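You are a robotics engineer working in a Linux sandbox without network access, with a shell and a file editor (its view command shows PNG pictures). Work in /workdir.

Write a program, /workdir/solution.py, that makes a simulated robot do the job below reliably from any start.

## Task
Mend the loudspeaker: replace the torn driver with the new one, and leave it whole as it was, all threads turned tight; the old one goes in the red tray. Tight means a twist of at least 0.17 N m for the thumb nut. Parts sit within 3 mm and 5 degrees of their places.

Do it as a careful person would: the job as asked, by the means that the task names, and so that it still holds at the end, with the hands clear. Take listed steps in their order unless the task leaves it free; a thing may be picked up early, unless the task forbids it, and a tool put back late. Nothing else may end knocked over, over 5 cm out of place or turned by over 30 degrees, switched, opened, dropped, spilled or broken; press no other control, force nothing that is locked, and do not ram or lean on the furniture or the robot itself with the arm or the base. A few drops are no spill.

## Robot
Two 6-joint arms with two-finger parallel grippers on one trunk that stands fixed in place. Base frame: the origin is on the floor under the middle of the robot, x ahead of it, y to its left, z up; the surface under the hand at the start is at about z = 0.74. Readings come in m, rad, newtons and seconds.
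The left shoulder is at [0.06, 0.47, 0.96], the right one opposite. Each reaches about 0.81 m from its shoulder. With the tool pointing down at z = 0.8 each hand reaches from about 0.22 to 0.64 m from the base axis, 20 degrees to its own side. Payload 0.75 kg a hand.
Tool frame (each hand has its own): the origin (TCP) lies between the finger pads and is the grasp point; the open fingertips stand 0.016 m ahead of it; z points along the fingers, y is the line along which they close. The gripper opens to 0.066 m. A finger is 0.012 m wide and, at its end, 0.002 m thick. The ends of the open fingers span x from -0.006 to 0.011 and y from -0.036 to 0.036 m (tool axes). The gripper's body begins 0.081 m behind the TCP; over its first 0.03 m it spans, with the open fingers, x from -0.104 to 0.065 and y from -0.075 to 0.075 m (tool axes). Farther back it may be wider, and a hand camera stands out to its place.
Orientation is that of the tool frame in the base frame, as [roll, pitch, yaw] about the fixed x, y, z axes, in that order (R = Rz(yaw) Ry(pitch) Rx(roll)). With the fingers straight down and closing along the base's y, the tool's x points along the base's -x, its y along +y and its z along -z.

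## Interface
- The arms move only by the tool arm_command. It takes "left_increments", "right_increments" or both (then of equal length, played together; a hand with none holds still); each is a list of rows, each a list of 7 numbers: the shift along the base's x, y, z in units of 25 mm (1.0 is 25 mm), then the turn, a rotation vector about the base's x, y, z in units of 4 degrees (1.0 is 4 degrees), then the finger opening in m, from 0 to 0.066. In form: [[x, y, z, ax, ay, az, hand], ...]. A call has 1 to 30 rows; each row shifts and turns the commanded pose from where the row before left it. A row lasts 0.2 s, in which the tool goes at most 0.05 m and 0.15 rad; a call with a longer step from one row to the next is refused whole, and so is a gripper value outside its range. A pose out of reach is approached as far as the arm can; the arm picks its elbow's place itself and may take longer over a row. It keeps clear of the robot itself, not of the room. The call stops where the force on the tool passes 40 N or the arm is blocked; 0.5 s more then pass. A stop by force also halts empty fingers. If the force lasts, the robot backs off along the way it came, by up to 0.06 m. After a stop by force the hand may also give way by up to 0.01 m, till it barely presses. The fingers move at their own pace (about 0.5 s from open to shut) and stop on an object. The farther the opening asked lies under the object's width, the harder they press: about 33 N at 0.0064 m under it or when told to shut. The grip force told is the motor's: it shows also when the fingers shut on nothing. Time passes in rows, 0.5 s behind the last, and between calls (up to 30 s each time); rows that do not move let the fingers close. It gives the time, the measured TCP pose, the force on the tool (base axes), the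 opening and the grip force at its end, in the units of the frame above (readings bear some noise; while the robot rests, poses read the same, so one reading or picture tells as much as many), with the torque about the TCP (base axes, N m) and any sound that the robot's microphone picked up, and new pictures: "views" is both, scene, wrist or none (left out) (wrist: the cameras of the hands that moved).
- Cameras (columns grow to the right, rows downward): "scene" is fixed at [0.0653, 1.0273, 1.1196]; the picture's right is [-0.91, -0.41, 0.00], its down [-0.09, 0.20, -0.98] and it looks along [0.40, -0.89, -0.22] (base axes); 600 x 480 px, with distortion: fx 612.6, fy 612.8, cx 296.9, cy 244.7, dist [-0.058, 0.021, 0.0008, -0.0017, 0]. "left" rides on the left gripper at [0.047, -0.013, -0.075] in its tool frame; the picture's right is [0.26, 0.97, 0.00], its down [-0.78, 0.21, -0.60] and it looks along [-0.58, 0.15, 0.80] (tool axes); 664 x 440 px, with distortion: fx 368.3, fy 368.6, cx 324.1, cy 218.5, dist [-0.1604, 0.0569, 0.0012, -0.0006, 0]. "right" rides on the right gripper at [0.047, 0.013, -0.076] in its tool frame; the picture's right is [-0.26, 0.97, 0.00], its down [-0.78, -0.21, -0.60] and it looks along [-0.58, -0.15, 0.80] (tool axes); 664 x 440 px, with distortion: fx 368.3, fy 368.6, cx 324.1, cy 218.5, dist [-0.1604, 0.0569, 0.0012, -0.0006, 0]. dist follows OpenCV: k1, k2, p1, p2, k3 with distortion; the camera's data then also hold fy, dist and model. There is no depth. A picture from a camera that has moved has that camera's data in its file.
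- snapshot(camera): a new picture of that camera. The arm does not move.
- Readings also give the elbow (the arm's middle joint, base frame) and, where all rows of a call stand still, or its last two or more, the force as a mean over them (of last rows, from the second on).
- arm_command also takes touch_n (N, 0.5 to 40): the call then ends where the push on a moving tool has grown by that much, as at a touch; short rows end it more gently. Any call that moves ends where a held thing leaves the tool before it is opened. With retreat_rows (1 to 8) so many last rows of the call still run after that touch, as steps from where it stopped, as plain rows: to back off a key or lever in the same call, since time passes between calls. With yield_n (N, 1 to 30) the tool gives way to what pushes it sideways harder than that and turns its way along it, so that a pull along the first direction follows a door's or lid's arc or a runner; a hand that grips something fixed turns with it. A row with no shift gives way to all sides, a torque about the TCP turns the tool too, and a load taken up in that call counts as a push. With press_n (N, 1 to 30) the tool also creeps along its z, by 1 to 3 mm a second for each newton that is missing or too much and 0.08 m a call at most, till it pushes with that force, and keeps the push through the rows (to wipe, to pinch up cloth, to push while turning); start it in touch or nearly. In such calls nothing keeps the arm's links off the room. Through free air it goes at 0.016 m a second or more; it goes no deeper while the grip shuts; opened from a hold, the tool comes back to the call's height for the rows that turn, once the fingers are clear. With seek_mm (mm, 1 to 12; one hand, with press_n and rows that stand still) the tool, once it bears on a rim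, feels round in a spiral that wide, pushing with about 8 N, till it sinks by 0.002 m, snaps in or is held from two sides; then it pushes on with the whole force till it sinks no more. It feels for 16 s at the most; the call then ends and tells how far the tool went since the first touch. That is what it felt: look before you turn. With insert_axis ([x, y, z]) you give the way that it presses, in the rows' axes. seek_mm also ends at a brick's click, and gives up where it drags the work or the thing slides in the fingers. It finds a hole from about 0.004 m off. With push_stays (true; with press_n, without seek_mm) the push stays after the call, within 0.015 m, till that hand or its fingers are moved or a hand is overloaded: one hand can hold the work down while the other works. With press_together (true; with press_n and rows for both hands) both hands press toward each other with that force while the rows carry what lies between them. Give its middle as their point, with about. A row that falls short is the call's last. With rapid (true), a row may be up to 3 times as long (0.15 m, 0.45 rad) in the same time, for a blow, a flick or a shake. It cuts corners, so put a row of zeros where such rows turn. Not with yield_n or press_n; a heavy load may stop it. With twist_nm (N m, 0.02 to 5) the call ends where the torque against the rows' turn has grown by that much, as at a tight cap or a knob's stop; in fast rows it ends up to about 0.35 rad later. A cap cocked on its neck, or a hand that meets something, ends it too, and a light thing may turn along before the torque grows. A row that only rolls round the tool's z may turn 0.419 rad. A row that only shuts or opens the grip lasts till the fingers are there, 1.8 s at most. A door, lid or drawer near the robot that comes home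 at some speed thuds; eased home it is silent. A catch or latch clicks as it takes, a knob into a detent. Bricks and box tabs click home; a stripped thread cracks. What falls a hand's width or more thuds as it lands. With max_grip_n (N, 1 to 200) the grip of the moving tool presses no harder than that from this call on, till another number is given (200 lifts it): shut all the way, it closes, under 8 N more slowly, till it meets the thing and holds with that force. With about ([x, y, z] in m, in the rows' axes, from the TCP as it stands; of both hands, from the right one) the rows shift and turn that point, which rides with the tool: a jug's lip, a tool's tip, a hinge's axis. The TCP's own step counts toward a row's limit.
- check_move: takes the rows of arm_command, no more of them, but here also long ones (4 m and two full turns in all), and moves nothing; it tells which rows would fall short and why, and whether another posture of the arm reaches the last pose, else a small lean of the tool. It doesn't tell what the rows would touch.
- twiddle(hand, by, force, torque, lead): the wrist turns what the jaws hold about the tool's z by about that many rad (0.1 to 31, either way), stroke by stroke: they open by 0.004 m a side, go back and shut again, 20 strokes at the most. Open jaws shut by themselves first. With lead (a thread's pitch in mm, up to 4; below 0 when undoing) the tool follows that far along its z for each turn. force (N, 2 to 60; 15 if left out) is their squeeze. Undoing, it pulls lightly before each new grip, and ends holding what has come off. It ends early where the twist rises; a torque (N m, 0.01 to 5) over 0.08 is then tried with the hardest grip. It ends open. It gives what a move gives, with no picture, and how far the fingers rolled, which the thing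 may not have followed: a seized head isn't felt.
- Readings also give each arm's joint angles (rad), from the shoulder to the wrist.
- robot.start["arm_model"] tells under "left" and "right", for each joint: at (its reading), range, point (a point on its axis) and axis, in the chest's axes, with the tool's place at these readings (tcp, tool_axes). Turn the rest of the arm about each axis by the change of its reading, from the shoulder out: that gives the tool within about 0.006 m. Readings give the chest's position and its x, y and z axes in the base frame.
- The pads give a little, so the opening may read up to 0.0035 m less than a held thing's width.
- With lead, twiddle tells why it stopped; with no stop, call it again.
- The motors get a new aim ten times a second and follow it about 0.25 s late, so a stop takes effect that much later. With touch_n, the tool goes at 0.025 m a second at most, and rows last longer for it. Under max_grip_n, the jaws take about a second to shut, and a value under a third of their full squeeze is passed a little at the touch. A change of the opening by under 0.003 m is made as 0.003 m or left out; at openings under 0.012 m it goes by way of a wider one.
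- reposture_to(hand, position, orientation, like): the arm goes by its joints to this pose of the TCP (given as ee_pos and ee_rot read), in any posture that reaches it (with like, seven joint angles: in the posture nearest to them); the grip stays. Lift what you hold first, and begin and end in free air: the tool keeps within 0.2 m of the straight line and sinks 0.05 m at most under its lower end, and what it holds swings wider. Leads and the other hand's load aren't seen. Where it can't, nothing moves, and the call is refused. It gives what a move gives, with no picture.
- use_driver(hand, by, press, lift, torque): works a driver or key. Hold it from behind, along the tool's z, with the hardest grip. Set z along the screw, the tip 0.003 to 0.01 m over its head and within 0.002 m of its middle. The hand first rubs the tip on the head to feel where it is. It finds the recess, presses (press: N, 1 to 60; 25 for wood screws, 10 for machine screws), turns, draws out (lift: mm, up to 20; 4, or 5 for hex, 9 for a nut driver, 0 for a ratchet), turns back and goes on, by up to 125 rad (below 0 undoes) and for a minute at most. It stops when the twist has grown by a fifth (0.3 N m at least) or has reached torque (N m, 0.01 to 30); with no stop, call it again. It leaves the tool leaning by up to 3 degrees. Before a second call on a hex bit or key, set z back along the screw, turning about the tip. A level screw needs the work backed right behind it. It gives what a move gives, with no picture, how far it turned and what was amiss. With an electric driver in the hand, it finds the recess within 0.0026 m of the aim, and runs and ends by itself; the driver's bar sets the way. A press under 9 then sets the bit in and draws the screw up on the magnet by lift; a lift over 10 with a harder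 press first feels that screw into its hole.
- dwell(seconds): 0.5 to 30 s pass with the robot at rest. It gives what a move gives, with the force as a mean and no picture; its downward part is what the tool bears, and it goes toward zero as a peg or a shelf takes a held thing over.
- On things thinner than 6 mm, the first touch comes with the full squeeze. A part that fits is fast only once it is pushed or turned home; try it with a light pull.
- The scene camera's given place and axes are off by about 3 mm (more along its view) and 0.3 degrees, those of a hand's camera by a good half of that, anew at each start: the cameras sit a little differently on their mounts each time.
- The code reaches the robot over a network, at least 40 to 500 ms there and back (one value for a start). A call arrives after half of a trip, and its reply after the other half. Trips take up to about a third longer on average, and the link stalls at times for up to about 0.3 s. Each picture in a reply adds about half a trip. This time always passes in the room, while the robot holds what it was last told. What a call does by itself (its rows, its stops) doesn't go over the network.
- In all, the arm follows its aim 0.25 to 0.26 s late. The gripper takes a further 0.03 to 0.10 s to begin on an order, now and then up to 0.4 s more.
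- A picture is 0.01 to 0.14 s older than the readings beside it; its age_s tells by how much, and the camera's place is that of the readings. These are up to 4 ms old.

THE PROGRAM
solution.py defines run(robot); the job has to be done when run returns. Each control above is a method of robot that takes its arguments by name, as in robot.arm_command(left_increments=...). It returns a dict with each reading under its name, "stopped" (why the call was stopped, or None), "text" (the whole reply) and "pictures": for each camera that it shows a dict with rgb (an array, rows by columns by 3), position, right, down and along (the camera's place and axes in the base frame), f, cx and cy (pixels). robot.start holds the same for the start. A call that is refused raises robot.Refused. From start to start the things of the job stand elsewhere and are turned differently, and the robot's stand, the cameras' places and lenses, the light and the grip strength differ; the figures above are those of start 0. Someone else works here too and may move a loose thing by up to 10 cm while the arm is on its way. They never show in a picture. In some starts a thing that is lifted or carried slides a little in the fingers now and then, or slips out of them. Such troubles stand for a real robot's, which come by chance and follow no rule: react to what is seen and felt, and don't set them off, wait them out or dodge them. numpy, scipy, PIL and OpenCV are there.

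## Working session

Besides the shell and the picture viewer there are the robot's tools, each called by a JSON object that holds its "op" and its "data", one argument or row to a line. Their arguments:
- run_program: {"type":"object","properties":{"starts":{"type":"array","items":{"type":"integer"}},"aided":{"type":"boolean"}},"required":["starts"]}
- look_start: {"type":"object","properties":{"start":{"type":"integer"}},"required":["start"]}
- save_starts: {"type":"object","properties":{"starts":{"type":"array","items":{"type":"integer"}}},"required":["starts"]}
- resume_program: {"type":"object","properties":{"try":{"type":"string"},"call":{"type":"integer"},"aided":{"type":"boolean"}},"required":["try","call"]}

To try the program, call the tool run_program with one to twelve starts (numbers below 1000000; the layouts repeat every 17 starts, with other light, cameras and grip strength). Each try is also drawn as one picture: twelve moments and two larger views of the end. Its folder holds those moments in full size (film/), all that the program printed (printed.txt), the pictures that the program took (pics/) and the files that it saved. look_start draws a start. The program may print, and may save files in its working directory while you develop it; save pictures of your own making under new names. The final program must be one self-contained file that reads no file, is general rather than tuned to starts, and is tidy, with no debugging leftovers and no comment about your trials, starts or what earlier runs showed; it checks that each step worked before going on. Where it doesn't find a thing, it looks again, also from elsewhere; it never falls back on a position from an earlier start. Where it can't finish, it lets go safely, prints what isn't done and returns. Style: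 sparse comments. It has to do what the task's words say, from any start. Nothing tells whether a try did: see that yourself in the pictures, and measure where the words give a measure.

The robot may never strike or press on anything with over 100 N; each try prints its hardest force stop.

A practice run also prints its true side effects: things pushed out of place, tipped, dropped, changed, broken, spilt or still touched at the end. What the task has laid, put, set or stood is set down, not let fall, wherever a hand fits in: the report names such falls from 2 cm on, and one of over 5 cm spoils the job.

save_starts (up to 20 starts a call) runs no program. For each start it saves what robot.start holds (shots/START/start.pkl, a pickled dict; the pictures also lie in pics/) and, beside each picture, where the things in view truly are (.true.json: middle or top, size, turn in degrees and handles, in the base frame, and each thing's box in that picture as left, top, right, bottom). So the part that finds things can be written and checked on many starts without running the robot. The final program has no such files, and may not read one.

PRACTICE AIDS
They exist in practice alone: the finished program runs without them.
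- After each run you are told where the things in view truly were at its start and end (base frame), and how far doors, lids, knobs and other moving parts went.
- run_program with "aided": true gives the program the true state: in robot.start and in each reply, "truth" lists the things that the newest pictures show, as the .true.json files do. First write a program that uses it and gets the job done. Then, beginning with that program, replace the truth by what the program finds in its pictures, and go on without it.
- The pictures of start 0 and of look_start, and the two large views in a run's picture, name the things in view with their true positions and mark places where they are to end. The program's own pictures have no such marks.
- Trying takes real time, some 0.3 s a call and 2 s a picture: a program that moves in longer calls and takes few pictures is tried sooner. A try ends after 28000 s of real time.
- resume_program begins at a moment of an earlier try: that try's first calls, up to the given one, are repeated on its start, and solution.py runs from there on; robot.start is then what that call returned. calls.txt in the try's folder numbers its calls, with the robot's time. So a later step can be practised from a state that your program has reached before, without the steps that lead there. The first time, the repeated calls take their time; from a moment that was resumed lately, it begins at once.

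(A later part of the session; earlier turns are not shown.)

```bash
cd /workdir && cat src/f_job.py
```

```text
# ---------------------------------------------------------------- moving the parts

CLEAR = (STUD_TOP + 15) * MM
ABOVE_ALL = 0.08
ROUND_ABOUT = [(0, 0), (-0.1, 0), (0, -0.17), (0, 0.17), (0.12, 0), (0, -0.35), (0, 0.35),
               (0.1, -0.27), (0.1, 0.27), (-0.12, -0.27), (-0.12, 0.27)]
TIPPED = 18 * DEG


class Handling(Bench):

    def __init__(self, robot):
        super().__init__(robot)
        self.working = None

    def nearer_arm(self, place):
        return min(self.arms, key=lambda arm: np.linalg.norm(place - arm.chain.shoulder) + 0.005 * arm.sign)

    def rise(self, arm):
        """Lifts a hand straight up, till it is above all on the cabinet."""
        height = self.cabinet[2, 3] + ABOVE_ALL - arm.tool()[2, 3]
        if height > 0.008:
            arm.move(arm.within_reach(shifted(arm.tool(), Z * height), 13 * MM), pace=0.015)

    def rest(self, arm):
        self.rise(arm)
        arm.reposture(pose((0.27, 0.40 * arm.sign, 1.02), pointing(-0.3 * arm.sign)))

    def use(self, arm):
        """Gets the other hand out of the way."""
        if self.working is not arm:
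            self.rest(self.arms[self.arms[0] is arm])
        self.working = arm

    def travel(self, arm, target, opening=None):
        """The reckoned command strays a little, so it is set anew before the arm stretches out."""
        arm.aim_known &= arm.chain.slack(arm.read) < arm.chain.slack(target) + 0.1
        arm.regain_aim()
        arm.move(target, opening, pace=0.035)

    def view(self, arm, place, distance):
        """A picture of a place from above, with that place clear of the fingers."""
        self.use(arm)
        self.rise(arm)
        point = apply(arm.mount(), unit(np.array([0, -0.25, 1])) * distance)
        lean = min(arm.lean_for(place, point, 0.04), 40 * DEG)
        target = holding(place, pointing(arm.chain.azimuth(place), lean), point)
        target[2, 3] = max(target[2, 3], self.cabinet[2, 3] + ABOVE_ALL)
        self.travel(arm, arm.within_reach(target, 0.03), OPEN)
        return self.look(arm)

    def views_round(self, near):
        """Places on the table round a point, each with a picture of it."""
        for x, y in ROUND_ABOUT:
            place = np.array([near[0] + x, near[1] + y, self.table_height])
            yield place, self.view(self.nearer_arm(place), place, 0.3)

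    def confirm(self, part):
        """Takes a close look at where a part is thought to be. Tells whether it is there."""
        self.put(part, "lost", self.place_of(part))
        place = apply(part.where, part.hold)
        return self.spot(self.view(self.nearer_arm(place), place, 0.15), part, place, 0.025, least=12)

    def search(self, part):
        """Looks for a part round its last place, from one side after the other."""
        self.put(part, "lost", self.place_of(part))
        near = np.r_[part.where[:2, 3], self.cabinet[2, 3]]
        views = self.views_round(near)
        if np.linalg.norm(near - self.cabinet[:3, 3]) < 0.12:
            views = chain([(near, self.view(self.nearer_arm(near), near, 0.17))], views)
        for place, picture in views:
            if self.spot(picture, part, place, 0.2) and (part.on != "astray" or self.confirm(part)):
                return
        self.put(part, "lost", pose(near))
        raise Trouble(f"the {part.name} is not to be found")

    def search_cabinet(self):
        if not any(self.find_cabinet(picture, place, 0.13) for place, picture in self.views_round(self.cabinet[:3, 3])):
            raise Trouble("the loudspeaker is not to be found")

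    def search_tray(self):
        near = (self.cabinet if self.tray.on == "lost" else self.tray.where)[:3, 3]
        if not any(self.find_tray(picture) for _, picture in self.views_round(near)):
            raise Trouble("the red tray is not to be found")

    # ------------------------------------------------------------ choosing a grasp

    def route(self, part, where, on):
        """The poses by which a part leaves that place. A tipped part needs room to be turned over."""
        above = shifted(where, Z * (self.cabinet[2, 3] + CLEAR - apply(where, part.holes)[:, 2].min()))
        if part.foot and on != "table":
            return [above, shifted(above, self.cabinet[:3, :3] @ [-0.035, 0, part.foot])]
        return [shifted(above, Z * (part.foot + 0.08 * (tilt_of(where) > TIPPED)))]

    def clearance(self, part, tool, opening):
        points = apply(tool, hand_points(opening))
        return min(points[:, 2].min() - self.table_height,
                   *(shape.gap(apply(inv(where), points)) for shape, where in self.things(but=part)))

    def best_end(self, arm, part, grasp, poses, on):
        """The cost and the pose of the best of the ways in which a part may be turned at one end of a carry."""
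        options = []
        for turned in poses:
            tools = [p @ grasp for p in [turned, *self.route(part, turned, on)]]
            slack = min(map(arm.chain.slack, tools)) / MM
            if slack > 7:
                off = wrap(heading_of(tools[0]) - arm.chain.azimuth(turned[:3, 3]))
                load = max(arm.chain.load(tool, part.foot > 0) for tool in tools)
                bend = min(map(arm.chain.bend, np.linspace(*tools[:2], 4))) / DEG
                strain = 0.3 * max(35 - slack, 0) + 5 * max(15 - slack, 0) + 400 * max(load - EASY_LOAD, 0)
                options.append((3 * off ** 2 + strain + 0.1 * max(28 - bend, 0) ** 2, turned))
        best = np.inf, None
        for cost, turned in sorted(options, key=lambda option: option[0]):
            if cost < best[0]:
                gap = self.clearance(part, turned @ grasp, part.width + 0.012)
                if gap > (-5 if part.held else -1) * MM and (on != "astray" or arm.allows(turned @ grasp)):
                    best = min(best, (cost + 8 * max(6 - gap / MM, 0), turned), key=lambda option: option[0])
        return best

    def best_goal(self, arm, part, grasp, goal, on):
        yaws = np.arange(0, 360, 180 if on == "studs" and not part.round else 15) * DEG
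        return self.best_end(arm, part, grasp, [pose(goal[:3, 3], turn(Z * yaw) @ goal[:3, :3]) for yaw in yaws], on)

    def choose_grasp(self, arm, part, goal, on):
        """The cost of the best carry with that arm, the tool's pose on the part, and the part's pose at first."""
        source = self.stance(part)
        poses = [source @ level((0, 0, 0), yaw * DEG) for yaw in range(0, 360, 15 if part.round else 180)]
        tipped = round(tilt_of(source) / (90 * DEG)) * 90
        pad = PAD + Z * 3 * MM * (tipped > 0)
        best = np.inf, None, None
        for lean in sorted(range(-50 if tipped else 0, 54, 2), key=abs):
            for heading in part.headings * -arm.sign if abs(lean) < best[0] else []:
                grasp = holding(part.hold, pointing(heading, (tipped + lean) * DEG), pad)
                cost, turned = self.best_end(arm, part, grasp, poses, part.on)
                cost += abs(lean) + (10 * abs(heading) if on == "studs" else 0)
                if cost < best[0]:
                    cost += self.best_goal(arm, part, grasp, goal, on)[0]
                    best = min(best, (cost, grasp, turned), key=lambda option: option[0])
        return best

    # ------------------------------------------------------------ picking and placing

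    def stance(self, part, like=None):
        """Where the part stands, counted as turned about its own axis like another pose."""
        place = self.place_of(part)
        if tilt_of(place) < (5 * DEG if part.on == "astray" else 2 * TIPPED):
            place = level(place[:3, 3], yaw_of(place))
        by = 0 if like is None else yaw_of(inv(place) @ like)
        return place @ level((0, 0, 0), by if part.round else by - wrap(by, np.pi))

    def watch(self, arm, part):
        picture = self.look(arm)
        if part.on is not arm and not part.seen:
            raise Trouble(f"the {part.name} is not where it should be")
        if part.on is arm and part.share < 0.5:
            sure, _, where = self.seek(picture, part, self.place_of(part), SLID)
            if sure > max(part.share + 0.1, 0.4):
                self.put(part, arm, where)

    def seize(self, arm, part, grasp, like):
        above = self.route(part, self.stance(part, like), part.on)[0]
        self.travel(arm, above @ grasp, part.width + 0.016)
        if above[2, 3] - self.place_of(part)[2, 3] > 0.07:
            self.look(arm)
            self.travel(arm, shifted(self.stance(part, like) @ grasp, Z * 0.035))
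        self.watch(arm, part)
        target = self.stance(part, like) @ grasp
        arm.settle(shifted(target, Z * (arm.tool()[2, 3] - target[2, 3])), PAD, (2, 2, 2, 2, 2, 10), tries=3)
        arm.opening = part.width + 0.012
        if not arm.sink(target, short=1.5 * MM) and arm.miss(target)[0][2] < -5 * MM:
            raise Trouble(f"the fingers were held up above the {part.name}")
        arm.settle(target, PAD, (1.5, 1.5, 1.5, 1.3, 1.3, 2.5), tries=4)
        arm.grip(0.0)
        if not arm.holds(part):
            raise Trouble(f"the fingers missed the {part.name}")

    def pick(self, arm, part, grasp, like):
        self.seize(arm, part, grasp, like)
        on, source = part.on, self.stance(part, like)
        if on == "table" and part.store is None:
            part.store = source
        self.put(part, arm, source)
        part.where[1, 3] -= apply(part.where, part.hold)[1]
        self.lift(arm, part, source, on)

    def lift(self, arm, part, source, on):
        above, *onward = self.route(part, source, on)
        for _ in range(5):
            if on == "studs" or on == "astray" and not part.round:
                arm.climb(self.tool_for(part, above), part.where[:3, 3])
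                self.jostled()
            else:
                arm.move(self.tool_for(part, above), pace=0.02)
            self.watch(arm, part)
            if (apply(above, part.holes) - apply(self.place_of(part), part.holes))[:, 2].max() < 6 * MM:
                break
        else:
            raise Trouble(f"the {part.name} would not come free")
        for where in onward:
            arm.move(self.tool_for(part, where))

    def bring(self, arm, part, goal, on):
        for where in self.route(part, goal, on)[::-1]:
            self.travel(arm, self.tool_for(part, where))
        self.watch(arm, part)

    def tool_for(self, part, where):
        """The tool's pose that puts the held part there. The turn of a round part about its axis doesn't count."""
        grasp = inv(part.where)
        return where @ level((0, 0, 0), -heading_of(grasp) * part.round) @ grasp

    def let_go(self, arm, part, on):
        self.put(part, on, self.place_of(part))
        arm.grip(part.width + 0.012)
        self.jostled()

    def withdraw(self, arm, part):
        height = self.cabinet[2, 3] + CLEAR - self.place_of(part)[2, 3]
        arm.move(shifted(arm.tool(), Z * (0.04 if height > 0.07 else height)), pace=0.012)
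        if part.on != "astray":
            self.watch(arm, part)
        self.rise(arm)

    def set_down(self, part, on, place, axes):
        arm, goal = part.on, pose(place[:3, 3], axes)
        if on != "baffle":
            self.travel(arm, shifted(self.tool_for(part, goal), Z * 0.02))
        short = 0.6 * MM if on == "baffle" else -12 * MM
        if arm.sink(self.tool_for(part, goal), part.where[:3, 3], short) and on != "baffle":
            raise Trouble(f"there is nothing under the {part.name}")
        if self.place_of(part)[2, 3] > goal[2, 3] + 15 * MM:
            raise Trouble(f"the {part.name} is held up above its place")
        self.let_go(arm, part, on)
        self.withdraw(arm, part)

    def height_of(self, part):
        """How high the highest of the part's holes is above the baffle."""
        return apply(inv(self.cabinet) @ self.place_of(part), part.holes)[:, 2].max()

    def slip_on(self, part, axes, end):
        """Puts a held part over the studs, lowers it to that height and lets go."""
        arm = part.on

        def at(height):
            return self.tool_for(part, pose(apply(self.cabinet, np.r_[part.seat[:2, 3], height]), axes))

        def entered():
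            return self.height_of(part) < (STUD_TOP - 2.5) * MM

        turns = (1.5, 1.5, 5) if part.round else (1, 1, 0.4)
        for _ in range(6):
            point = part.where[:3, 3]
            arm.settle(at(CLEAR), point, (*turns, 2, 2, 5), tries=3)
            arm.sink(at(STUD_TOP * MM), point, 6 * MM, (*turns, 1.2, 1.2, 1.5))
            self.watch(arm, part)
            point = part.where[:3, 3]
            over = shifted(at(STUD_TOP * MM), arm.rise()[1] * 4 * MM)
            for _ in range(6):
                if entered() or arm.settle(over, point, (*turns, 0.7, 0.7, 3), tries=1):
                    break
            for depth in 4 * MM, 8 * MM:
                free = arm.sink(at(STUD_TOP * MM), point, -depth, (*turns, 0.9, 0.9, 1.5))
                self.jostled()
                self.watch(arm, part)
                if entered() or not free:
                    break
            if entered():
                break
            arm.climb(at(CLEAR), part.where[:3, 3])
            self.watch(arm, part)
        else:
            raise Trouble(f"the {part.name} would not go over the studs")
        arm.sink(at(end), part.where[:3, 3], 0.6 * MM, None)
        self.let_go(arm, part, "studs")

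    def best_carry(self, part, goal, on, arms=None):
        nearer = self.nearer_arm((self.place_of(part) + goal)[:3, 3] / 2)
        options = [(*self.choose_grasp(arm, part, goal, on), arm) for arm in arms or self.arms]
        return min(options, key=lambda option: option[0] + 3 * (option[3] is not nearer))

    def fetch(self, part, on, place, arms=None):
        """Brings a part above a place, which a function gives in the base frame. Gives its axes there."""
        if not part.held:
            cost, grasp, like, arm = self.best_carry(part, place(), on, arms)
            if cost == np.inf:
                raise Trouble(f"the {part.name} is out of reach")
            self.use(arm)
            self.pick(arm, part, grasp, like)
        goal = self.best_goal(part.on, part, self.tool_for(part, np.eye(4)), place(), on)[1]
        if goal is None:
            raise Trouble(f"the {part.name} cannot be brought to its place")
        self.bring(part.on, part, goal, on)
        return goal[:3, :3]


# ---------------------------------------------------------------- the job

THREAD, PITCH = 6.3 * MM, 1 * MM
TIGHT = 0.31
ATTEMPTS = 8
HARD_CARRY = 100
AROUND_NUT, NUT_GRIP = 36 * MM, 11 * MM
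ON_AXIS = np.array([0, 0, 11]) * MM
SPOTS = np.array([(-52, 67), (-70, 28), (38, 70), (69, 38)]) * MM


class Job(Handling):

    def nut_arm(self, nut):
        return self.nearer_arm((self.cabinet @ nut.seat)[:3, 3])

    def turns_from_seat(self, nut):
        return (nut.where[2, 3] - nut.seat[2, 3]) / PITCH

    def turned(self, nut, by):
        nut.where[2, 3] = np.clip(nut.where[2, 3] - by / (2 * np.pi) * PITCH, nut.seat[2, 3], nut.seat[2, 3] + THREAD)
< truncated lines 319-332 >
...  lean = np.arccos(-self.on_nut(arm, nut)[2, 2].clip(-1, 1))
        return np.arcsin(min(5 * DEG / (lean + 1e-6), 0.86))

    def reach_nut(self, arm, nut):
        self.use(arm)
        if np.linalg.norm(arm.miss(self.on_nut(arm, nut))[0]) > 0.012:
            self.travel(arm, self.on_nut(arm, nut, 0.05), 0.04)
            self.watch(arm, nut)
            self.travel(arm, self.on_nut(arm, nut, 0.018))
            self.watch(arm, nut)
            arm.move(self.on_nut(arm, nut), pace=0.01)
            self.watch(arm, nut)

    def wind_to(self, arm, nut, angle):
        """Centres the open fingers on a nut, with the wrist rolled to that angle."""
        target = self.on_nut(arm, nut)
        if np.linalg.norm(arm.miss(target, ON_AXIS)[0][:2]) > 7 * MM:
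            raise Trouble(f"the fingers are off the {nut.name}")
        arm.regain_aim()
        if abs(angle - arm.q[5]) > 0.1:
            arm.rows(arm.rolled(angle - arm.q[5], arm.eased()))
        target = target @ level((0, 0, 0), yaw_of(inv(target) @ arm.tool()))
        limits = np.array([3, 3, 5, 1.4, 1.4, 2.6 + 0.25 * self.turns_from_seat(nut)])
        for leeway in 1, 1.2, 1.4, 1.4:
            if leeway > 1 or np.linalg.norm(arm.miss(target)[1]) > 2.5 * DEG:
                arm.move(target, pace=0.01)
            if arm.settle(target, ON_AXIS, limits * leeway, tries=3):
                return
        raise Trouble(f"the fingers would not settle round the {nut.name}")

    def spin(self, arm, nut, by):
        """Turns a nut toward that angle, clockwise, by as many strokes as fit in one call. Gives the turns made."""
        swing = self.swing(arm, nut)
        half = np.clip(by / 2, -swing, swing)
        self.wind_to(arm, nut, -half)
        start = arm.eased(high=-arm.miss(self.on_nut(arm, nut), ON_AXIS)[0][2])
        there = arm.rolled(2 * half, start)
        aims = [start] * 2 + there + there[-1:] + arm.rolled(-2 * half, there[-1])
        shut = 0.0 if by < 0 and self.turns_from_seat(nut) < 0.4 else nut.width - 4 * MM
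        openings = [AROUND_NUT] + [shut] * (1 + len(there)) + [AROUND_NUT] * (1 + len(there))
        count = min(30 // len(aims), round(by / half / 2))
        arm.rows(aims * count, openings * count)
        self.turned(nut, 2 * half * count)
        self.watch(arm, nut)
        return abs(half) * count / np.pi

    def undo(self, nut):
        arm = self.nut_arm(nut)
        self.reach_nut(arm, nut)
        near_top = 0.0
        for _ in range(50):
            high = self.turns_from_seat(nut) > 4.7
            near_top += high * self.spin(arm, nut, -2 * np.pi)
            if high and near_top > 2.3:
                self.wind_to(arm, nut, 0)
                return self.rise(arm)
        raise Trouble(f"the {nut.name} would not come off")

    def tighten(self, arm, nut):
        """One slow stroke, feeling the twist at each step. Tells whether the full twist was reached."""
        swing = self.swing(arm, nut)
        self.wind_to(arm, nut, -swing)
        arm.grip(0.0)
        twists, tight = [0.08] * 5, False
        while not tight and arm.holds(nut) and arm.q[5] < swing + np.interp(twists[-1], [0.08, 0.2], [0, 0.3]):
            step = np.interp(twists[-1], [0.06, 0.1, TIGHT - 0.03, TIGHT + 0.03], [0.25, 0.16, 0.06, 0.01])
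            arm.rows(arm.rolled(step, arm.aim))
            twists.append(arm.torque[2])
            tight = np.mean(twists[-2:]) > TIGHT or np.mean(twists[-5:]) > TIGHT - 0.05
        arm.grip(AROUND_NUT)
        self.turned(nut, arm.q[5] + swing)
        self.watch(arm, nut)
        return tight

    def do_up(self, nut):
        arm = self.nut_arm(nut)
        self.reach_nut(arm, nut)
        for _ in range(50):
            left = self.turns_from_seat(nut) - 0.45
            if left > 0.1:
                self.spin(arm, nut, left * 2 * np.pi)
            elif self.tighten(arm, nut) and self.turns_from_seat(nut) < 0.8:
                return self.rise(arm)
        raise Trouble(f"the {nut.name} would not turn tight")

    # ------------------------------------------------------------ the steps

    def survey(self):
        start = self.robot.start
        scene = Picture(start["pictures"]["scene"])
        unsure = [arm for arm in self.arms if not arm.calibrate_mount(start)]
        if self.find_cabinet(scene, self.cabinet[:3, 3], 0.25):
            pictures = [self.look(arm, arm.picture(start)) for arm in self.arms]
        else:
            self.search_cabinet()
            pictures = [self.look(self.working)]
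        for picture in [scene] + pictures:
            self.find_tray(picture)
        if not any(self.spot(p, self.new, p.camera[:3, 3] + 0.15 * X, 0.3) for p in pictures[::-1]):
            self.put(self.new, "lost", self.cabinet)
        for arm in unsure:
            self.rest(arm)
            arm.calibrate_mount(self.robot.snapshot(camera=arm.side))
        self.inspect_cabinet(0.02)
        self.surveyed = True

    def inspect_cabinet(self, reach):
        """The cabinet is square: only a close view tells surely which way its studs stand."""
        middle = self.cabinet[:3, 3]
        if not self.find_cabinet(self.view(self.nearer_arm(middle), middle, 0.22), middle, reach):
            self.search_cabinet()
        self.look(self.working)

    def free_spot(self, arm):
        """A spot for a nut or a sleeve on the baffle, on that hand's side if one is free there."""
        others = [other.where[:3, 3] for other in self.parts if other.on == "baffle"]
        spots = [np.array([x, y * side, 0]) for side in (arm.sign, -arm.sign) for x, y in SPOTS]
        return next(pose(spot) for spot in spots if all(np.linalg.norm(spot - other) > 0.035 for other in others))

    def park(self, part):
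        arm = part.on if part.held else self.nearer_arm(self.place_of(part)[:3, 3])
        spot = self.free_spot(arm)
        axes = self.fetch(part, "baffle", lambda: self.cabinet @ spot, None if part.on == "astray" else [arm])
        self.set_down(part, "baffle", self.cabinet @ spot, axes)

    def stand_up(self, part):
        """Sets a fallen nut so nearly upright that it drops on its foot. Where one turn won't do, on its side."""
        spot = self.free_spot(self.nearer_arm(self.place_of(part)[:3, 3]))
        for goal in (spot @ part.tipped(tilt * DEG) for tilt in (20, 55, 90)):
            if self.best_carry(part, self.cabinet @ goal, "astray")[0] < np.inf:
                axes = self.fetch(part, "astray", lambda: self.cabinet @ goal)
                self.set_down(part, "astray", self.cabinet @ goal, axes)
                return self.search(part)
        raise Trouble(f"the {part.name} is out of reach")

    def put_aside(self, part, arms=None):
        """Stands a part at its store, its place on the table."""
        self.set_down(part, "table", part.store, self.fetch(part, "table", lambda: part.store, arms))

    def bare_spot(self, arm, part, places, cost):
        """Views places on the table till a spot shows at which the cost, a function of the free room, is finite."""
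        away = np.abs(MAP - self.cabinet[:3, 3])
        row = (away[..., 0] < 0.1) & (away[..., 1] < 0.6)
        pictures = []
        for x, y in places:
            pictures.append(self.view(arm, np.array([x, y, self.table_height]), 0.38))
            costs = cost(free_room(pictures, self.table_height, row))
            if costs.min() < np.inf:
                return pose(MAP.reshape(-1, 3)[costs.argmin()] + Z * (self.table_height + part.foot))

    def spot_aside(self, arm, part):
        middle, out = self.cabinet[:3, 3], arm.chain.distances(MAP)
        near = np.where((out > 0.24) & (out < 0.5), 0.2 * np.abs(MAP - middle).sum(2), np.inf)
        places = [(middle[0] - 0.03, middle[1] + aside * arm.sign) for aside in (0.48, 0.3, 0.62)]
        return self.bare_spot(arm, part, places, lambda room: np.where(room > 0.095, near - room.clip(0, 0.13), np.inf))

    def spot_between(self, arm, part):
        far = np.maximum(*(each.chain.distances(MAP) for each in self.arms))
        beside = np.linalg.norm((np.abs(apply(inv(self.cabinet), MAP)[..., :2]) - CABINET_HALF).clip(0), axis=2)
        cost = np.where((far < 0.65) & (beside > 0.08), far - 0.5 * beside, np.inf)
        places = [(self.cabinet[0, 3] - 0.1, y * arm.sign) for y in (0.05, -0.05, 0.15)]
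        return self.bare_spot(arm, part, places, lambda room: np.where(room > 0.04, cost - 0.5 * room, np.inf))

    def take_off_nut(self, nut):
        if nut.on == "studs":
            self.undo(nut)
        if nut.on != "baffle":
            self.park(nut)

    def take_off_sleeve(self, sleeve):
        if sleeve.on != "baffle":
            self.park(sleeve)

    def take_off_guard(self, guard):
        first = self.nearer_arm(self.cabinet[:3, 3] - 0.02 * Y)
        for arm in sorted(self.arms, key=lambda arm: arm is not first):
            if guard.store is None:
                guard.store = self.spot_aside(arm, guard)
        if guard.store is None:
            raise Trouble("there is no room on the table for the guard")
        if guard.on != "table":
            self.put_aside(guard, [self.nearer_arm(guard.store[:3, 3])])

    def tray_place(self):
        return pose(np.r_[self.tray.where[:2, 3], self.table_height + TRAY_FLOOR + self.torn.foot])

    def hand_over(self, torn):
        """Where no arm can bear the torn driver all the way, one stands it on the table for the other."""
        if self.tray.on == "lost":
            self.search_tray()
        if torn.held or self.best_carry(torn, self.tray_place(), "table")[0] > HARD_CARRY:
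            if torn.store is None:
                torn.store = self.spot_between(self.nearer_arm(self.tray.where[:3, 3]), torn)
            if torn.store is not None:
                self.put_aside(torn)

    def in_tray(self, part):
        place = apply(inv(self.tray.where), self.place_of(part)[:3, 3])
        return part.on == "table" and (np.abs(place[:2]) < TRAY_SIZE / 2 - 0.045).all()

    def discard(self, torn):
        if not torn.held:
            self.search_tray()
        if not self.in_tray(torn):
            axes, place = self.fetch(torn, "table", self.tray_place), self.tray_place()
            if self.find_tray(self.scene()) and np.linalg.norm(self.tray_place() - place) > 0.035:
                axes, place = self.fetch(torn, "table", self.tray_place), self.tray_place()
            self.set_down(torn, "table", place, axes)
            self.search_tray()
        if not self.in_tray(torn):
            raise Trouble("the torn driver is not in the tray")

    def seated(self, part):
        return part.on == "studs" and np.linalg.norm(part.where[:3, 3] - part.seat[:3, 3]) < 2.5 * MM

    def put_on(self, part):
        if not self.seated(part):
            self.slip_on(part, self.fetch(part, "studs", lambda: self.cabinet @ part.seat), part.seat[2, 3])
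            self.withdraw(self.working, part)
        if not self.seated(part):
            raise Trouble(f"the {part.name} is not seated")

    def screw_on(self, nut):
        if nut.on != "studs":
            start = shifted(nut.seat, Z * THREAD)
            self.slip_on(nut, self.fetch(nut, "studs", lambda: self.cabinet @ start), start[2, 3])
        self.do_up(nut)

    def recover(self, part):
        """Gets the hand clear and finds out where the part has got to."""
        arm, place = self.working, self.place_of(part)
        if part.on is arm and arm.holds(part):
            over_seat = np.linalg.norm((place - self.cabinet @ part.seat)[:2, 3]) < 0.015
            return self.lift(arm, part, self.stance(part), "studs" if over_seat else "table")
        self.put(part, "lost", place)
        arm.grip(part.width + 0.012)
        self.rise(arm)
        self.look(arm)
        if self.cabinet_share < 0.55 and np.linalg.norm(place[:3, 3] - self.cabinet[:3, 3]) < 0.15:
            self.inspect_cabinet(0.1)
        self.search(part)
        for _ in range(4):
            if tilt_of(self.place_of(part)) < 2 * TIPPED:
                return
            self.stand_up(part)
        raise Trouble(f"the {part.name} would not stand up")

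    def can_wait(self, step, part):
        """A nut that has fallen in under the guard is fetched once that is off."""
        return step == self.take_off_nut and part.on in ("lost", "astray") and self.guard.on == "studs"

    def lay_by(self, part):
        (self.park if part.round else self.discard if part is self.torn else self.put_aside)(part)

    def insist(self, step, part):
        """A part may have shifted in the fingers, so every other attempt takes a fresh grip."""
        for attempt in range(ATTEMPTS):
            try:
                if attempt or part.on in ("lost", "astray"):
                    self.recover(part)
                if attempt % 2 and part.held and part is not self.torn:
                    self.lay_by(part)
                return step(part)
            except (Trouble, np.linalg.LinAlgError) as trouble:
                if attempt == ATTEMPTS - 1:
                    raise
                print(f"Trying again, as {trouble}")
                if attempt and self.can_wait(step, part):
                    return

    def empty_hand(self, part):
        """Sets a held part down: in its usual place if that can be done, else right where it is."""
        arm = part.on
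        with suppress(Trouble):
            self.recover(part)
            self.lay_by(part)
        if part.held:
            with suppress(Trouble):
                arm.rows([shifted(arm.aim, -0.25 * Z)], touch_n=10)
            self.let_go(arm, part, "lost")

    def stand_clear(self):
        for part in self.parts:
            with suppress(Trouble):
                if part.held:
                    self.empty_hand(part)
        for arm in self.arms:
            for _ in range(3):
                with suppress(Trouble):
                    self.rest(arm)
                    break

    def steps(self):
        plan = [("take off", self.take_off_nut, self.nuts), ("take off", self.take_off_guard, [self.guard]),
                ("gather", self.take_off_nut, self.nuts), ("take off", self.take_off_sleeve, self.sleeves),
                ("reach", self.hand_over, [self.torn]), ("discard", self.discard, [self.torn]),
                ("put on", self.put_on, [self.new, *self.sleeves[::-1], self.guard]),
                ("screw on", self.screw_on, self.nuts[::-1])]
        return [(f"{words} the {part.name}", step, part) for words, step, parts in plan for part in parts]


def run(robot):
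    job = Job(robot)
    left = job.steps()
    try:
        job.survey()
        while left:
            job.insist(*left[0][1:])
            left.pop(0)
        print("The loudspeaker is mended and the torn driver is in the red tray.")
    except Exception as trouble:
        print(f"Stopped, as {trouble}. Not done: {', '.join(words for words, _, _ in left)}.")
    if job.working:
        job.stand_clear()
```

```bash
cd /workdir && cat src/d_arm.py
```

```text
# ---------------------------------------------------------------- the arms

JOINTS = [0, 1, 3, 4, 5, 6]
DOWN = np.diag([-1.0, 1.0, -1.0])
OPEN = 0.066
PAD = np.array([2.5, 0, 11]) * MM
EASY_LOAD, MOST_LOAD = 1.0, 1.11


class Trouble(Exception):
    pass


def pointing(heading, lean=0.0):
    """Tool axes: the camera looks toward heading and the fingers lean that way from straight down."""
    return turn(Z * heading) @ turn(-Y * lean) @ DOWN


def holding(point, axes, pad=PAD):
    return pose(point - axes @ pad, axes)


def heading_of(tool):
    return np.arctan2(-tool[0, 1], tool[1, 1])


class Chain:
    """The joints of one arm, counted the same way round for both."""

    def __init__(self, model, chest):
        axes = unit(np.array(model["axis"])[JOINTS]) @ chest[:3, :3].T
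        self.tool = chest @ pose(model["tcp"], Rotation.from_matrix(np.array(model["tool_axes"]).T).as_matrix())
        self.signs = np.sign([axes[0, 2], 1, 1, 1, 1, axes[5] @ self.tool[:3, 2]])
        self.zero = np.array(model["at"])[JOINTS] * self.signs
        self.axes = axes * self.signs[:, None]
        self.points = apply(chest, np.array(model["point"])[JOINTS])
        self.shoulder, elbow, wrist = self.points[[1, 2, 4]]
        self.upper, self.fore = np.linalg.norm(elbow - self.shoulder), np.linalg.norm(wrist - elbow)
        self.wrist_in_tool = apply(inv(self.tool), wrist)

    def frames(self, q):
        """The tool's pose, and each joint's axis and a point on it."""
        where, axes, points = np.eye(4), np.empty((6, 3)), np.empty((6, 3))
        for j in range(6):
            axes[j], points[j] = where[:3, :3] @ self.axes[j], apply(where, self.points[j])
            spin = turn(self.axes[j] * (q[j] - self.zero[j]))
            where = where @ pose(self.points[j] - spin @ self.points[j], spin)
        return where @ self.tool, axes, points

    def at(self, q):
        return self.frames(q)[0]

    def jacobian(self, q):
        tool, axes, points = self.frames(q)
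        return tool, np.r_[axes.T, np.cross(axes, tool[:3, 3] - points).T]

    def slack(self, tool):
        """How much farther the arm could stretch."""
        return self.upper + self.fore - np.linalg.norm(apply(tool, self.wrist_in_tool) - self.shoulder)

    def limbs(self, tool):
        """The level way toward the wrist, and where the elbow and the wrist are from the shoulder."""
        wrist = apply(tool, self.wrist_in_tool) - self.shoulder
        out, far = unit(wrist * [1, 1, 0]), np.linalg.norm(wrist)
        fold = np.arccos(min((self.upper ** 2 + far ** 2 - self.fore ** 2) / (2 * self.upper * far), 1))
        slope = np.arcsin(wrist[2] / far) + fold
        return out, self.upper * (out * np.cos(slope) + Z * np.sin(slope)), wrist

    def load(self, tool, laden):
        """The moment of the weights about the shoulder, in kg m."""
        out, elbow, wrist = self.limbs(tool)
        return out @ (0.92 * elbow + 0.95 * wrist + (0.23 + 0.33 * laden) * (tool[:3, 3] - self.shoulder))

    def bend(self, tool):
        """The angle between the forearm and the fingers. A straight wrist can't steer."""
        _, elbow, wrist = self.limbs(tool)
        return np.arccos(np.clip(unit(wrist - elbow) @ tool[:3, 2], -1, 1))

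    def azimuth(self, place):
        return np.arctan2(place[1] - self.shoulder[1], place[0] - self.shoulder[0])

    def distances(self, places):
        return np.linalg.norm((places - self.shoulder)[..., :2], axis=-1)

    def solve(self, target, q):
        q = np.array(q, float)
        for _ in range(50):
            tool, jacobian = self.jacobian(q)
            miss = np.r_[turn_of(target[:3, :3] @ tool[:3, :3].T), target[:3, 3] - tool[:3, 3]]
            change = np.linalg.solve(jacobian.T @ jacobian + 1e-5 * np.eye(6), jacobian.T @ miss)
            q += change * min(1, 0.4 / max(np.abs(change).max(), 1e-9))
            q[2] = max(q[2], 0.22)
            if np.abs(change).max() < 1e-5:
                break
        q[5] = wrap(q[5])
        return q


class Calibration:
    """A Kalman filter over where the cabinet stands and how the arms and their cameras differ from the readings."""

    OFFSET, SAG, MOUNT, LOCAL = slice(0, 6), slice(6, 12), slice(12, 18), slice(18, 24)
    CABINET = slice(48, 52)
    LOCAL_SIGMA = np.r_[np.full(3, 0.2 * DEG), np.full(3, 0.6 * MM)]

    def __init__(self):
        arm = np.r_[np.array([0.6, 0.6, 0.8, 1.5, 1.5, 2.0]) * DEG, np.array([0, 1.5, 2, 3, 3, 0]) * DEG + 1e-6,
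                    np.full(3, 0.25 * DEG), np.full(3, 2 * MM), self.LOCAL_SIGMA]
        self.state = np.zeros(52)
        self.covariance = np.diag(np.r_[arm, arm, np.ones(4)] ** 2)

    def cabinet(self, state=None):
        x, y, z, yaw = (self.state if state is None else state)[self.CABINET]
        return level((x, y, z), yaw)

    def set_cabinet(self, place, yaw):
        self.state[self.CABINET] = np.r_[place, yaw]
        self.covariance[self.CABINET] = self.covariance[:, self.CABINET] = 0
        self.loosen_cabinet(6 * MM, 1.5 * DEG, 2 * MM)

    def loosen_cabinet(self, side, yaw, height=0.0):
        self.covariance[self.CABINET, self.CABINET] += np.diag([side, side, height, yaw]) ** 2

    def drift(self, first, keep):
        at = np.arange(first, first + 24)[self.LOCAL]
        self.state[at] *= keep
        self.covariance[at] *= keep
        self.covariance[:, at] *= keep
        self.covariance[at, at] += (1 - keep ** 2) * self.LOCAL_SIGMA ** 2

    def expect(self, function):
        """The pose that a function of the state gives, its covariance, and its slopes."""
        where = function(self.state)
        back = inv(where)
        slopes = np.array([six_of(back @ function(self.state + 1e-6 * e)) / 1e-6 for e in np.eye(52)]).T
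        return where, slopes @ self.covariance @ slopes.T + spread(0.03, 0.03, 0.1, 0.1), slopes

    def learn(self, expected, found, doubt):
        where, covariance, slopes = expected
        gain = self.covariance @ slopes.T @ np.linalg.inv(covariance)
        self.state += gain @ six_of(inv(where) @ found)
        self.covariance -= gain @ (covariance - doubt) @ gain.T
        self.covariance = (self.covariance + self.covariance.T) / 2


class Arm:
    """Moves one hand to true poses, allowing for calibration and for the joints' sag and friction."""

    WINDUP = np.array([40, 40, 70, 40, 50, 40]) * 1e-3
    JUMP = np.array([1.2, 2.5, 4, 3, 3, 3]) * 1e-3

    def __init__(self, robot, side, calibration):
        self.robot, self.side, self.calibration = robot, side, calibration
        self.first = 0 if side == "left" else 24
        self.sign = 1 if side == "left" else -1
        start = robot.start
        chest = pose(start["chest position"], Rotation.from_matrix(np.array(start["chest axes"]).T).as_matrix())
        self.chain = Chain(start["arm_model"][side], chest)
        self.q = None
        self.take(start)
        self.told_mount = inv(self.read) @ Picture(start["pictures"][side]).told
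        self.opening, self.cargo = OPEN, None
        self.lose_aim()

    @property
    def laden(self):
        return self.cargo is not None and self.cargo.foot > 0

    def take(self, reply):
        self.read = pose(reply[self.side + "_ee_pos"],
                         Rotation.from_euler("xyz", reply[self.side + "_ee_rot"]).as_matrix())
        self.width = reply[self.side + "_gripper_width"]
        self.force = np.array(reply.get(self.side + "_mean force", reply[self.side + "_ft_force"]))
        self.torque = np.array(reply[self.side + "_ft_torque"])
        self.stopped = reply["stopped"] or ("out of reach" if "out of reach" in reply["text"] else None)
        q = np.array(reply[self.side + "_joint angles"])[JOINTS] * self.chain.signs
        q = self.chain.solve(self.read, q)
        if self.q is not None:
            self.calibration.drift(self.first, np.exp(-0.02 - np.abs(q - self.q) @ [8, 5, 3, 3, 3, 1.5]))
        self.q = q

    def lose_aim(self):
        """After a stop the commanded pose can only be guessed, till the next reposture."""
        self.aim, self.aim_known = self.chain.at(self.q + self.band(self.q)[1]), False

    def own(self, state):
        return (self.calibration.state if state is None else state)[self.first:self.first + 24]

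    def error(self, q, state=None):
        """The true tool pose in the frame of the pose that is read."""
        own = self.own(state)
        tool, axes, points = self.chain.frames(q)
        masses = np.array([tool[:3, 3], (points[2] + points[4]) / 2, points[4], *[(points[5] + tool[:3, 3]) / 2] * 3])
        levers = (np.cross(masses - points, -Z) * axes).sum(1) / [1, 0.3, 0.3, 0.3, 0.3, 1]
        bent = self.chain.at(q + own[Calibration.OFFSET] + own[Calibration.SAG] * levers)
        return inv(tool) @ bent @ nudge(own[Calibration.LOCAL])

    def tool(self, state=None):
        return self.read @ self.error(self.q, state)

    def mount(self, state=None):
        return self.told_mount @ nudge(self.own(state)[Calibration.MOUNT])

    def camera(self, state=None):
        return self.tool(state) @ self.mount(state)

    def plan(self, target):
        """The joint readings at which the tool is truly at the target."""
        q, reading = self.q, target
        if np.linalg.norm(six_of(inv(self.read) @ target)) > 0.5:
            q = np.array([self.chain.azimuth(target[:3, 3]), 0.4, 1.4, 0, 1.3, 0])
        for _ in range(2):
            q = self.chain.solve(reading, q)
            reading = target @ inv(self.error(q))
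        return self.chain.solve(reading, q)

    def reaches(self, target, slack=13 * MM):
        return self.chain.slack(target) > slack

    def allows(self, target):
        """Tells whether the wrist's joints keep off their ends there."""
        return (np.abs(self.plan(target)[3:] - [0, 0.18, 0]) < [2.8, 1.9, 2.9]).all()

    def within_reach(self, target, slack):
        """The target, drawn in toward the shoulder or pushed away from it where need be."""
        out = unit((target[:3, 3] - self.chain.shoulder) * [1, 1, 0])
        target = shifted(target, out * max(0.22 - (target[:3, 3] - self.chain.shoulder) @ out, 0))
        for _ in range(200):
            target = target if self.reaches(target, slack) else shifted(target, -2 * MM * out)
        return target

    def lean_for(self, place, point, slack):
        """The least lean at which a point of the tool gets to a place."""
        heading = self.chain.azimuth(place)
        return next((lean for lean in np.arange(50) * DEG
                     if self.reaches(holding(place, pointing(heading, lean), point), slack)), np.inf)

    def call(self, control, **arguments):
        try:
            self.take(getattr(self.robot, control)(**arguments))
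        except self.robot.Refused as refusal:
            raise Trouble(f"the {self.side} arm refused a move: {refusal}")
        if self.stopped:
            self.lose_aim()
            raise Trouble(f"the {self.side} arm fell short: {self.stopped}")

    def rows(self, aims, openings=None, **options):
        """Leads the commanded pose through the given poses."""
        openings = [self.opening] * len(aims) if openings is None else openings
        self.opening = openings[-1]
        steps = []
        for a, b, opening in zip([self.aim] + aims, aims, openings):
            shift, spin = b[:3, 3] - a[:3, 3], turn_of(b[:3, :3] @ a[:3, :3].T)
            roll = np.linalg.norm(np.cross(spin, a[:3, 2])) < 1e-5
            count = int(max(np.linalg.norm(shift) / 0.048, np.linalg.norm(spin) / (0.418 if roll else 0.145))) + 1
            steps += [[*shift / count / 0.025, *spin / count / (4 * DEG), opening]] * count
        for at in range(0, len(steps), 30):
            self.call("arm_command", **{self.side + "_increments": np.array(steps[at:at + 30]).tolist()},
                      views="none", **options)
        self.aim = aims[-1]
        if self.cargo and not self.holds(self.cargo):
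            raise Trouble(f"the {self.cargo.name} has left the fingers")

    def band(self, q):
        """The least and the greatest lead of the command over the joints at which friction holds them still."""
        load = self.chain.load(self.chain.at(q), self.laden)
        rising = np.interp(load, [0.2, 0.9, 1.05, 1.14], [-14, -39, -51, -63])
        sinking = np.interp(load, [0.5, 0.9, 1.1], [-2, -7, -13])
        return np.array([[-2, rising, -15 - 6 * self.laden, -3, -3, -3],
                         [2, sinking, -2 - 6 * self.laden, 3, 3, 3]]) * 1e-3

    def eased(self, high=0.0):
        """The command under which the arm pushes least. A grip tends to lift the hand, so it errs downward."""
        least, most = self.band(self.q)
        share = np.clip(0.6 + 0.06 * high / MM, 0.45, 0.85)
        return self.chain.at(self.q + least + (most - least) * [0.5, share, 0.5, 0.5, 0.5, 0.5])

    def lead(self, q, least=0.004):
        """The joint angles to command, so that the joints come to rest at q."""
        change, (low, high) = q - self.q, self.band(q)
        lag = (self.chain.solve(self.aim, self.q) - self.q).clip(low - self.WINDUP, high + self.WINDUP)
        lag[1] = max(lag[1], low[1] - 0.008)
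        wanted = np.where(change > 0, high, low)
        share = np.where((wanted - lag) * change > 0, np.abs(change) / least, np.abs(change) / 0.05 - 0.5)
        return q + lag + (wanted - lag) * share.clip(0, 1)

    def reposture(self, target):
        """Goes by the joints, in free air."""
        q = self.lead(self.plan(target))
        aim = self.chain.at(q)
        self.call("reposture_to", hand=self.side, position=aim[:3, 3].tolist(),
                  like=np.insert(q * self.chain.signs, 2, 0).tolist(),
                  orientation=Rotation.from_matrix(aim[:3, :3]).as_euler("xyz").tolist())
        self.aim, self.aim_known = aim, True

    def regain_aim(self):
        if not self.aim_known:
            self.reposture(self.tool())

    def move(self, target, opening=None, pace=0.025, most_lead=np.inf):
        """One straight move. Its first row takes up the friction, so that all joints start together.

        A wide turn follows the joints. That tilts the hand on the way, so it is lifted by what a held part may dip.
        """
        if opening is not None:
            self.opening = opening
        q = self.plan(target)
        last = self.lead(q)
        first = self.q + last - q
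        last[1] = max(last[1], self.q[1] - most_lead)
        start, end = self.chain.at(first), self.chain.at(last)
        shift, spin = end[:3, 3] - start[:3, 3], turn_of(inv(start) @ end)
        rolled = np.abs(last - first)[[0, 3, 5]].sum()
        wide = rolled > 1.5
        heave = (first[1] - last[1]) * (self.chain.load(self.read, self.laden) > EASY_LOAD)
        count = int(max(np.linalg.norm(shift) / pace, (wide * rolled + np.linalg.norm(spin)) / 0.13, heave / 0.02)) + 1
        aims = []
        for t in np.linspace(0, 1, count + 1):
            straight = start[:3, :3] @ turn(t * spin)
            axes = self.chain.at(first + t * (last - first))[:3, :3] if wide else straight
            dip = 0.08 * np.linalg.norm((axes @ straight.T)[2, :2])
            aims.append(pose(start[:3, 3] + t * shift + Z * dip, axes))
        self.rows(aims + [end])

    def rolled(self, by, start):
        """Commanded poses that turn the wrist alone, clockwise from above."""
        return [start @ level((0, 0, 0), by * t) for t in np.linspace(0, 1, int(abs(by) / 0.417) + 2)[1:]]

    def miss(self, target, point=PAD):
        """How far a point of the tool is from where the target puts it, and the tool's turn from the target."""
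        tool = self.tool()
        return apply(target, point) - apply(tool, point), turn_of(target[:3, :3] @ tool[:3, :3].T)

    def errors(self, target, point, limits):
        """The turn and the shift that are missing (outward, sideways, up) in units of the limits, and their slopes."""
        ways = turn(Z * self.chain.azimuth(target[:3, 3])).T
        shift, spin = self.miss(target, point)
        tool, slopes = self.chain.jacobian(self.q)
        slopes[3:] -= cross_matrix(tool[:3, :3] @ point) @ slopes[:3]
        scale = np.kron(np.eye(2), ways) / (np.array(limits) * np.repeat([DEG, MM], 3))[:, None]
        return scale @ np.r_[spin, shift], scale @ slopes

    def correct(self, target, point, limits):
        """Moves only the joints that help, since every joint that is moved jumps a little."""
        error, slopes = self.errors(target, point, limits)
        weights = (slopes ** 2).sum(0)
        best = np.inf, None
        for used in np.array(list(np.ndindex((2,) * 6)))[1:]:
            free = slopes * used
            change = np.linalg.solve(free.T @ free + np.diag(0.01 * weights), free.T @ error)
            cost = ((error - slopes @ change) ** 2).sum() + weights @ (used * self.JUMP ** 2 + 0.01 * change ** 2)
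            if change[1] >= 0 or self.chain.load(self.read, self.laden) < MOST_LOAD:
                best = min(best, (cost, change), key=lambda option: option[0])
        change = best[1] * min(1, 0.1 / np.abs(best[1]).max())
        if np.abs(change).max() > 5e-4:
            self.rows([self.chain.at(self.lead(self.q + change, least=0.001))])

    def settle(self, target, point, limits, tries=5):
        """The limits are in degrees and millimetres."""
        for left in range(tries, -1, -1):
            error = self.errors(target, point, limits)[0]
            if max(np.hypot(*error[:2]), abs(error[2]), np.hypot(*error[3:5]), abs(error[5])) < 1:
                return True
            if left:
                self.correct(target, point, limits)
        return False

    def rise(self):
        """The joint change for each metre that the shoulder alone lifts the tool, and a steep way close to that."""
        way = self.chain.jacobian(self.q)[1][3:, 1]
        slant = way[:2] / way[2]
        return np.eye(6)[1] / way[2], np.r_[slant / max(np.linalg.norm(slant) / 0.25, 1), 1]

    def climb(self, target, point):
        """Goes up in steps: a loaded shoulder stalls if it is led too far, and the hand then drifts inward."""
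        out, aside = turn(Z * self.chain.azimuth(target[:3, 3])) @ X, 0.5 * MM
        for _ in range(7):
            left = self.miss(target, point)[0][2]
            if left < 4 * MM:
                break
            step = shifted(target, -Z * (left - 16 * MM) * (left > 22 * MM))
            self.move(shifted(step, out * aside), pace=0.008, most_lead=0.074)
            aside = np.clip(aside + 0.7 * self.miss(step, point)[0] @ out, -5 * MM, 5 * MM)

    def sink(self, target, point=PAD, short=1 * MM, limits=(2, 2, 2, 1.2, 1.2, 1.5)):
        """Goes down in steps till the point is that close above the target, or held up. No limits, no steering."""
        if -self.miss(target, point)[0][2] > 13 * MM + max(short, 0):
            self.move(shifted(target, self.rise()[1] * (7 * MM + max(short, 0))), pace=0.012)
        gaps = []
        while len(gaps) < 14:
            gaps.append(-self.miss(target, point)[0][2])
            if gaps[-1] < short:
                return True
            back = 2 if self.force[2] > 7 else 4
            if len(gaps) >= back and gaps[-back] - gaps[-1] < 0.4 * MM * back:
                break
            down, (joints, way) = np.clip(gaps[-1] - short, 2 * MM, 4 * MM), self.rise()
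            if limits and np.abs(self.errors(shifted(target, way * gaps[-1]), point, limits)[0][2:]).max() > 1:
                self.correct(shifted(target, way * (gaps[-1] - down)), point, limits)
            else:
                self.rows([self.chain.at(self.lead(self.q - joints * down, least=0.001))])
        return False

    def holds(self, part):
        return abs(self.width - part.width) < 4 * MM

    def grip(self, opening):
        self.rows([self.eased()] * 3, [self.opening, opening, opening])

    def picture(self, reply=None):
        picture = Picture((reply or self.robot.snapshot(camera=self.side))["pictures"][self.side])
        picture.cover(self.mount(), self.width)
        picture.camera = self.camera()
        return picture

    def calibrate_mount(self, reply):
        """Finds the camera's place on the hand from the fingers in its picture. Tells whether they were seen."""
        picture = Picture(reply["pictures"][self.side])
        expected = self.calibration.expect(lambda state: inv(self.mount(state)))
        fit = Fit()
        fit.add("camera", np.eye(4), spread(1e-3, 1e-3, 1e-3, 1e-3))
        fit.add("fingers", *expected[:2], fingers_shape(self.width), on="camera")
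        fit.view(picture, "camera", ["fingers"])
        fit.solve()
        seen = fit.share("fingers") > 0.68
        if seen:
            self.calibration.learn(expected, fit.between("camera", "fingers"), fit.doubt("camera", "fingers"))
        return seen
```

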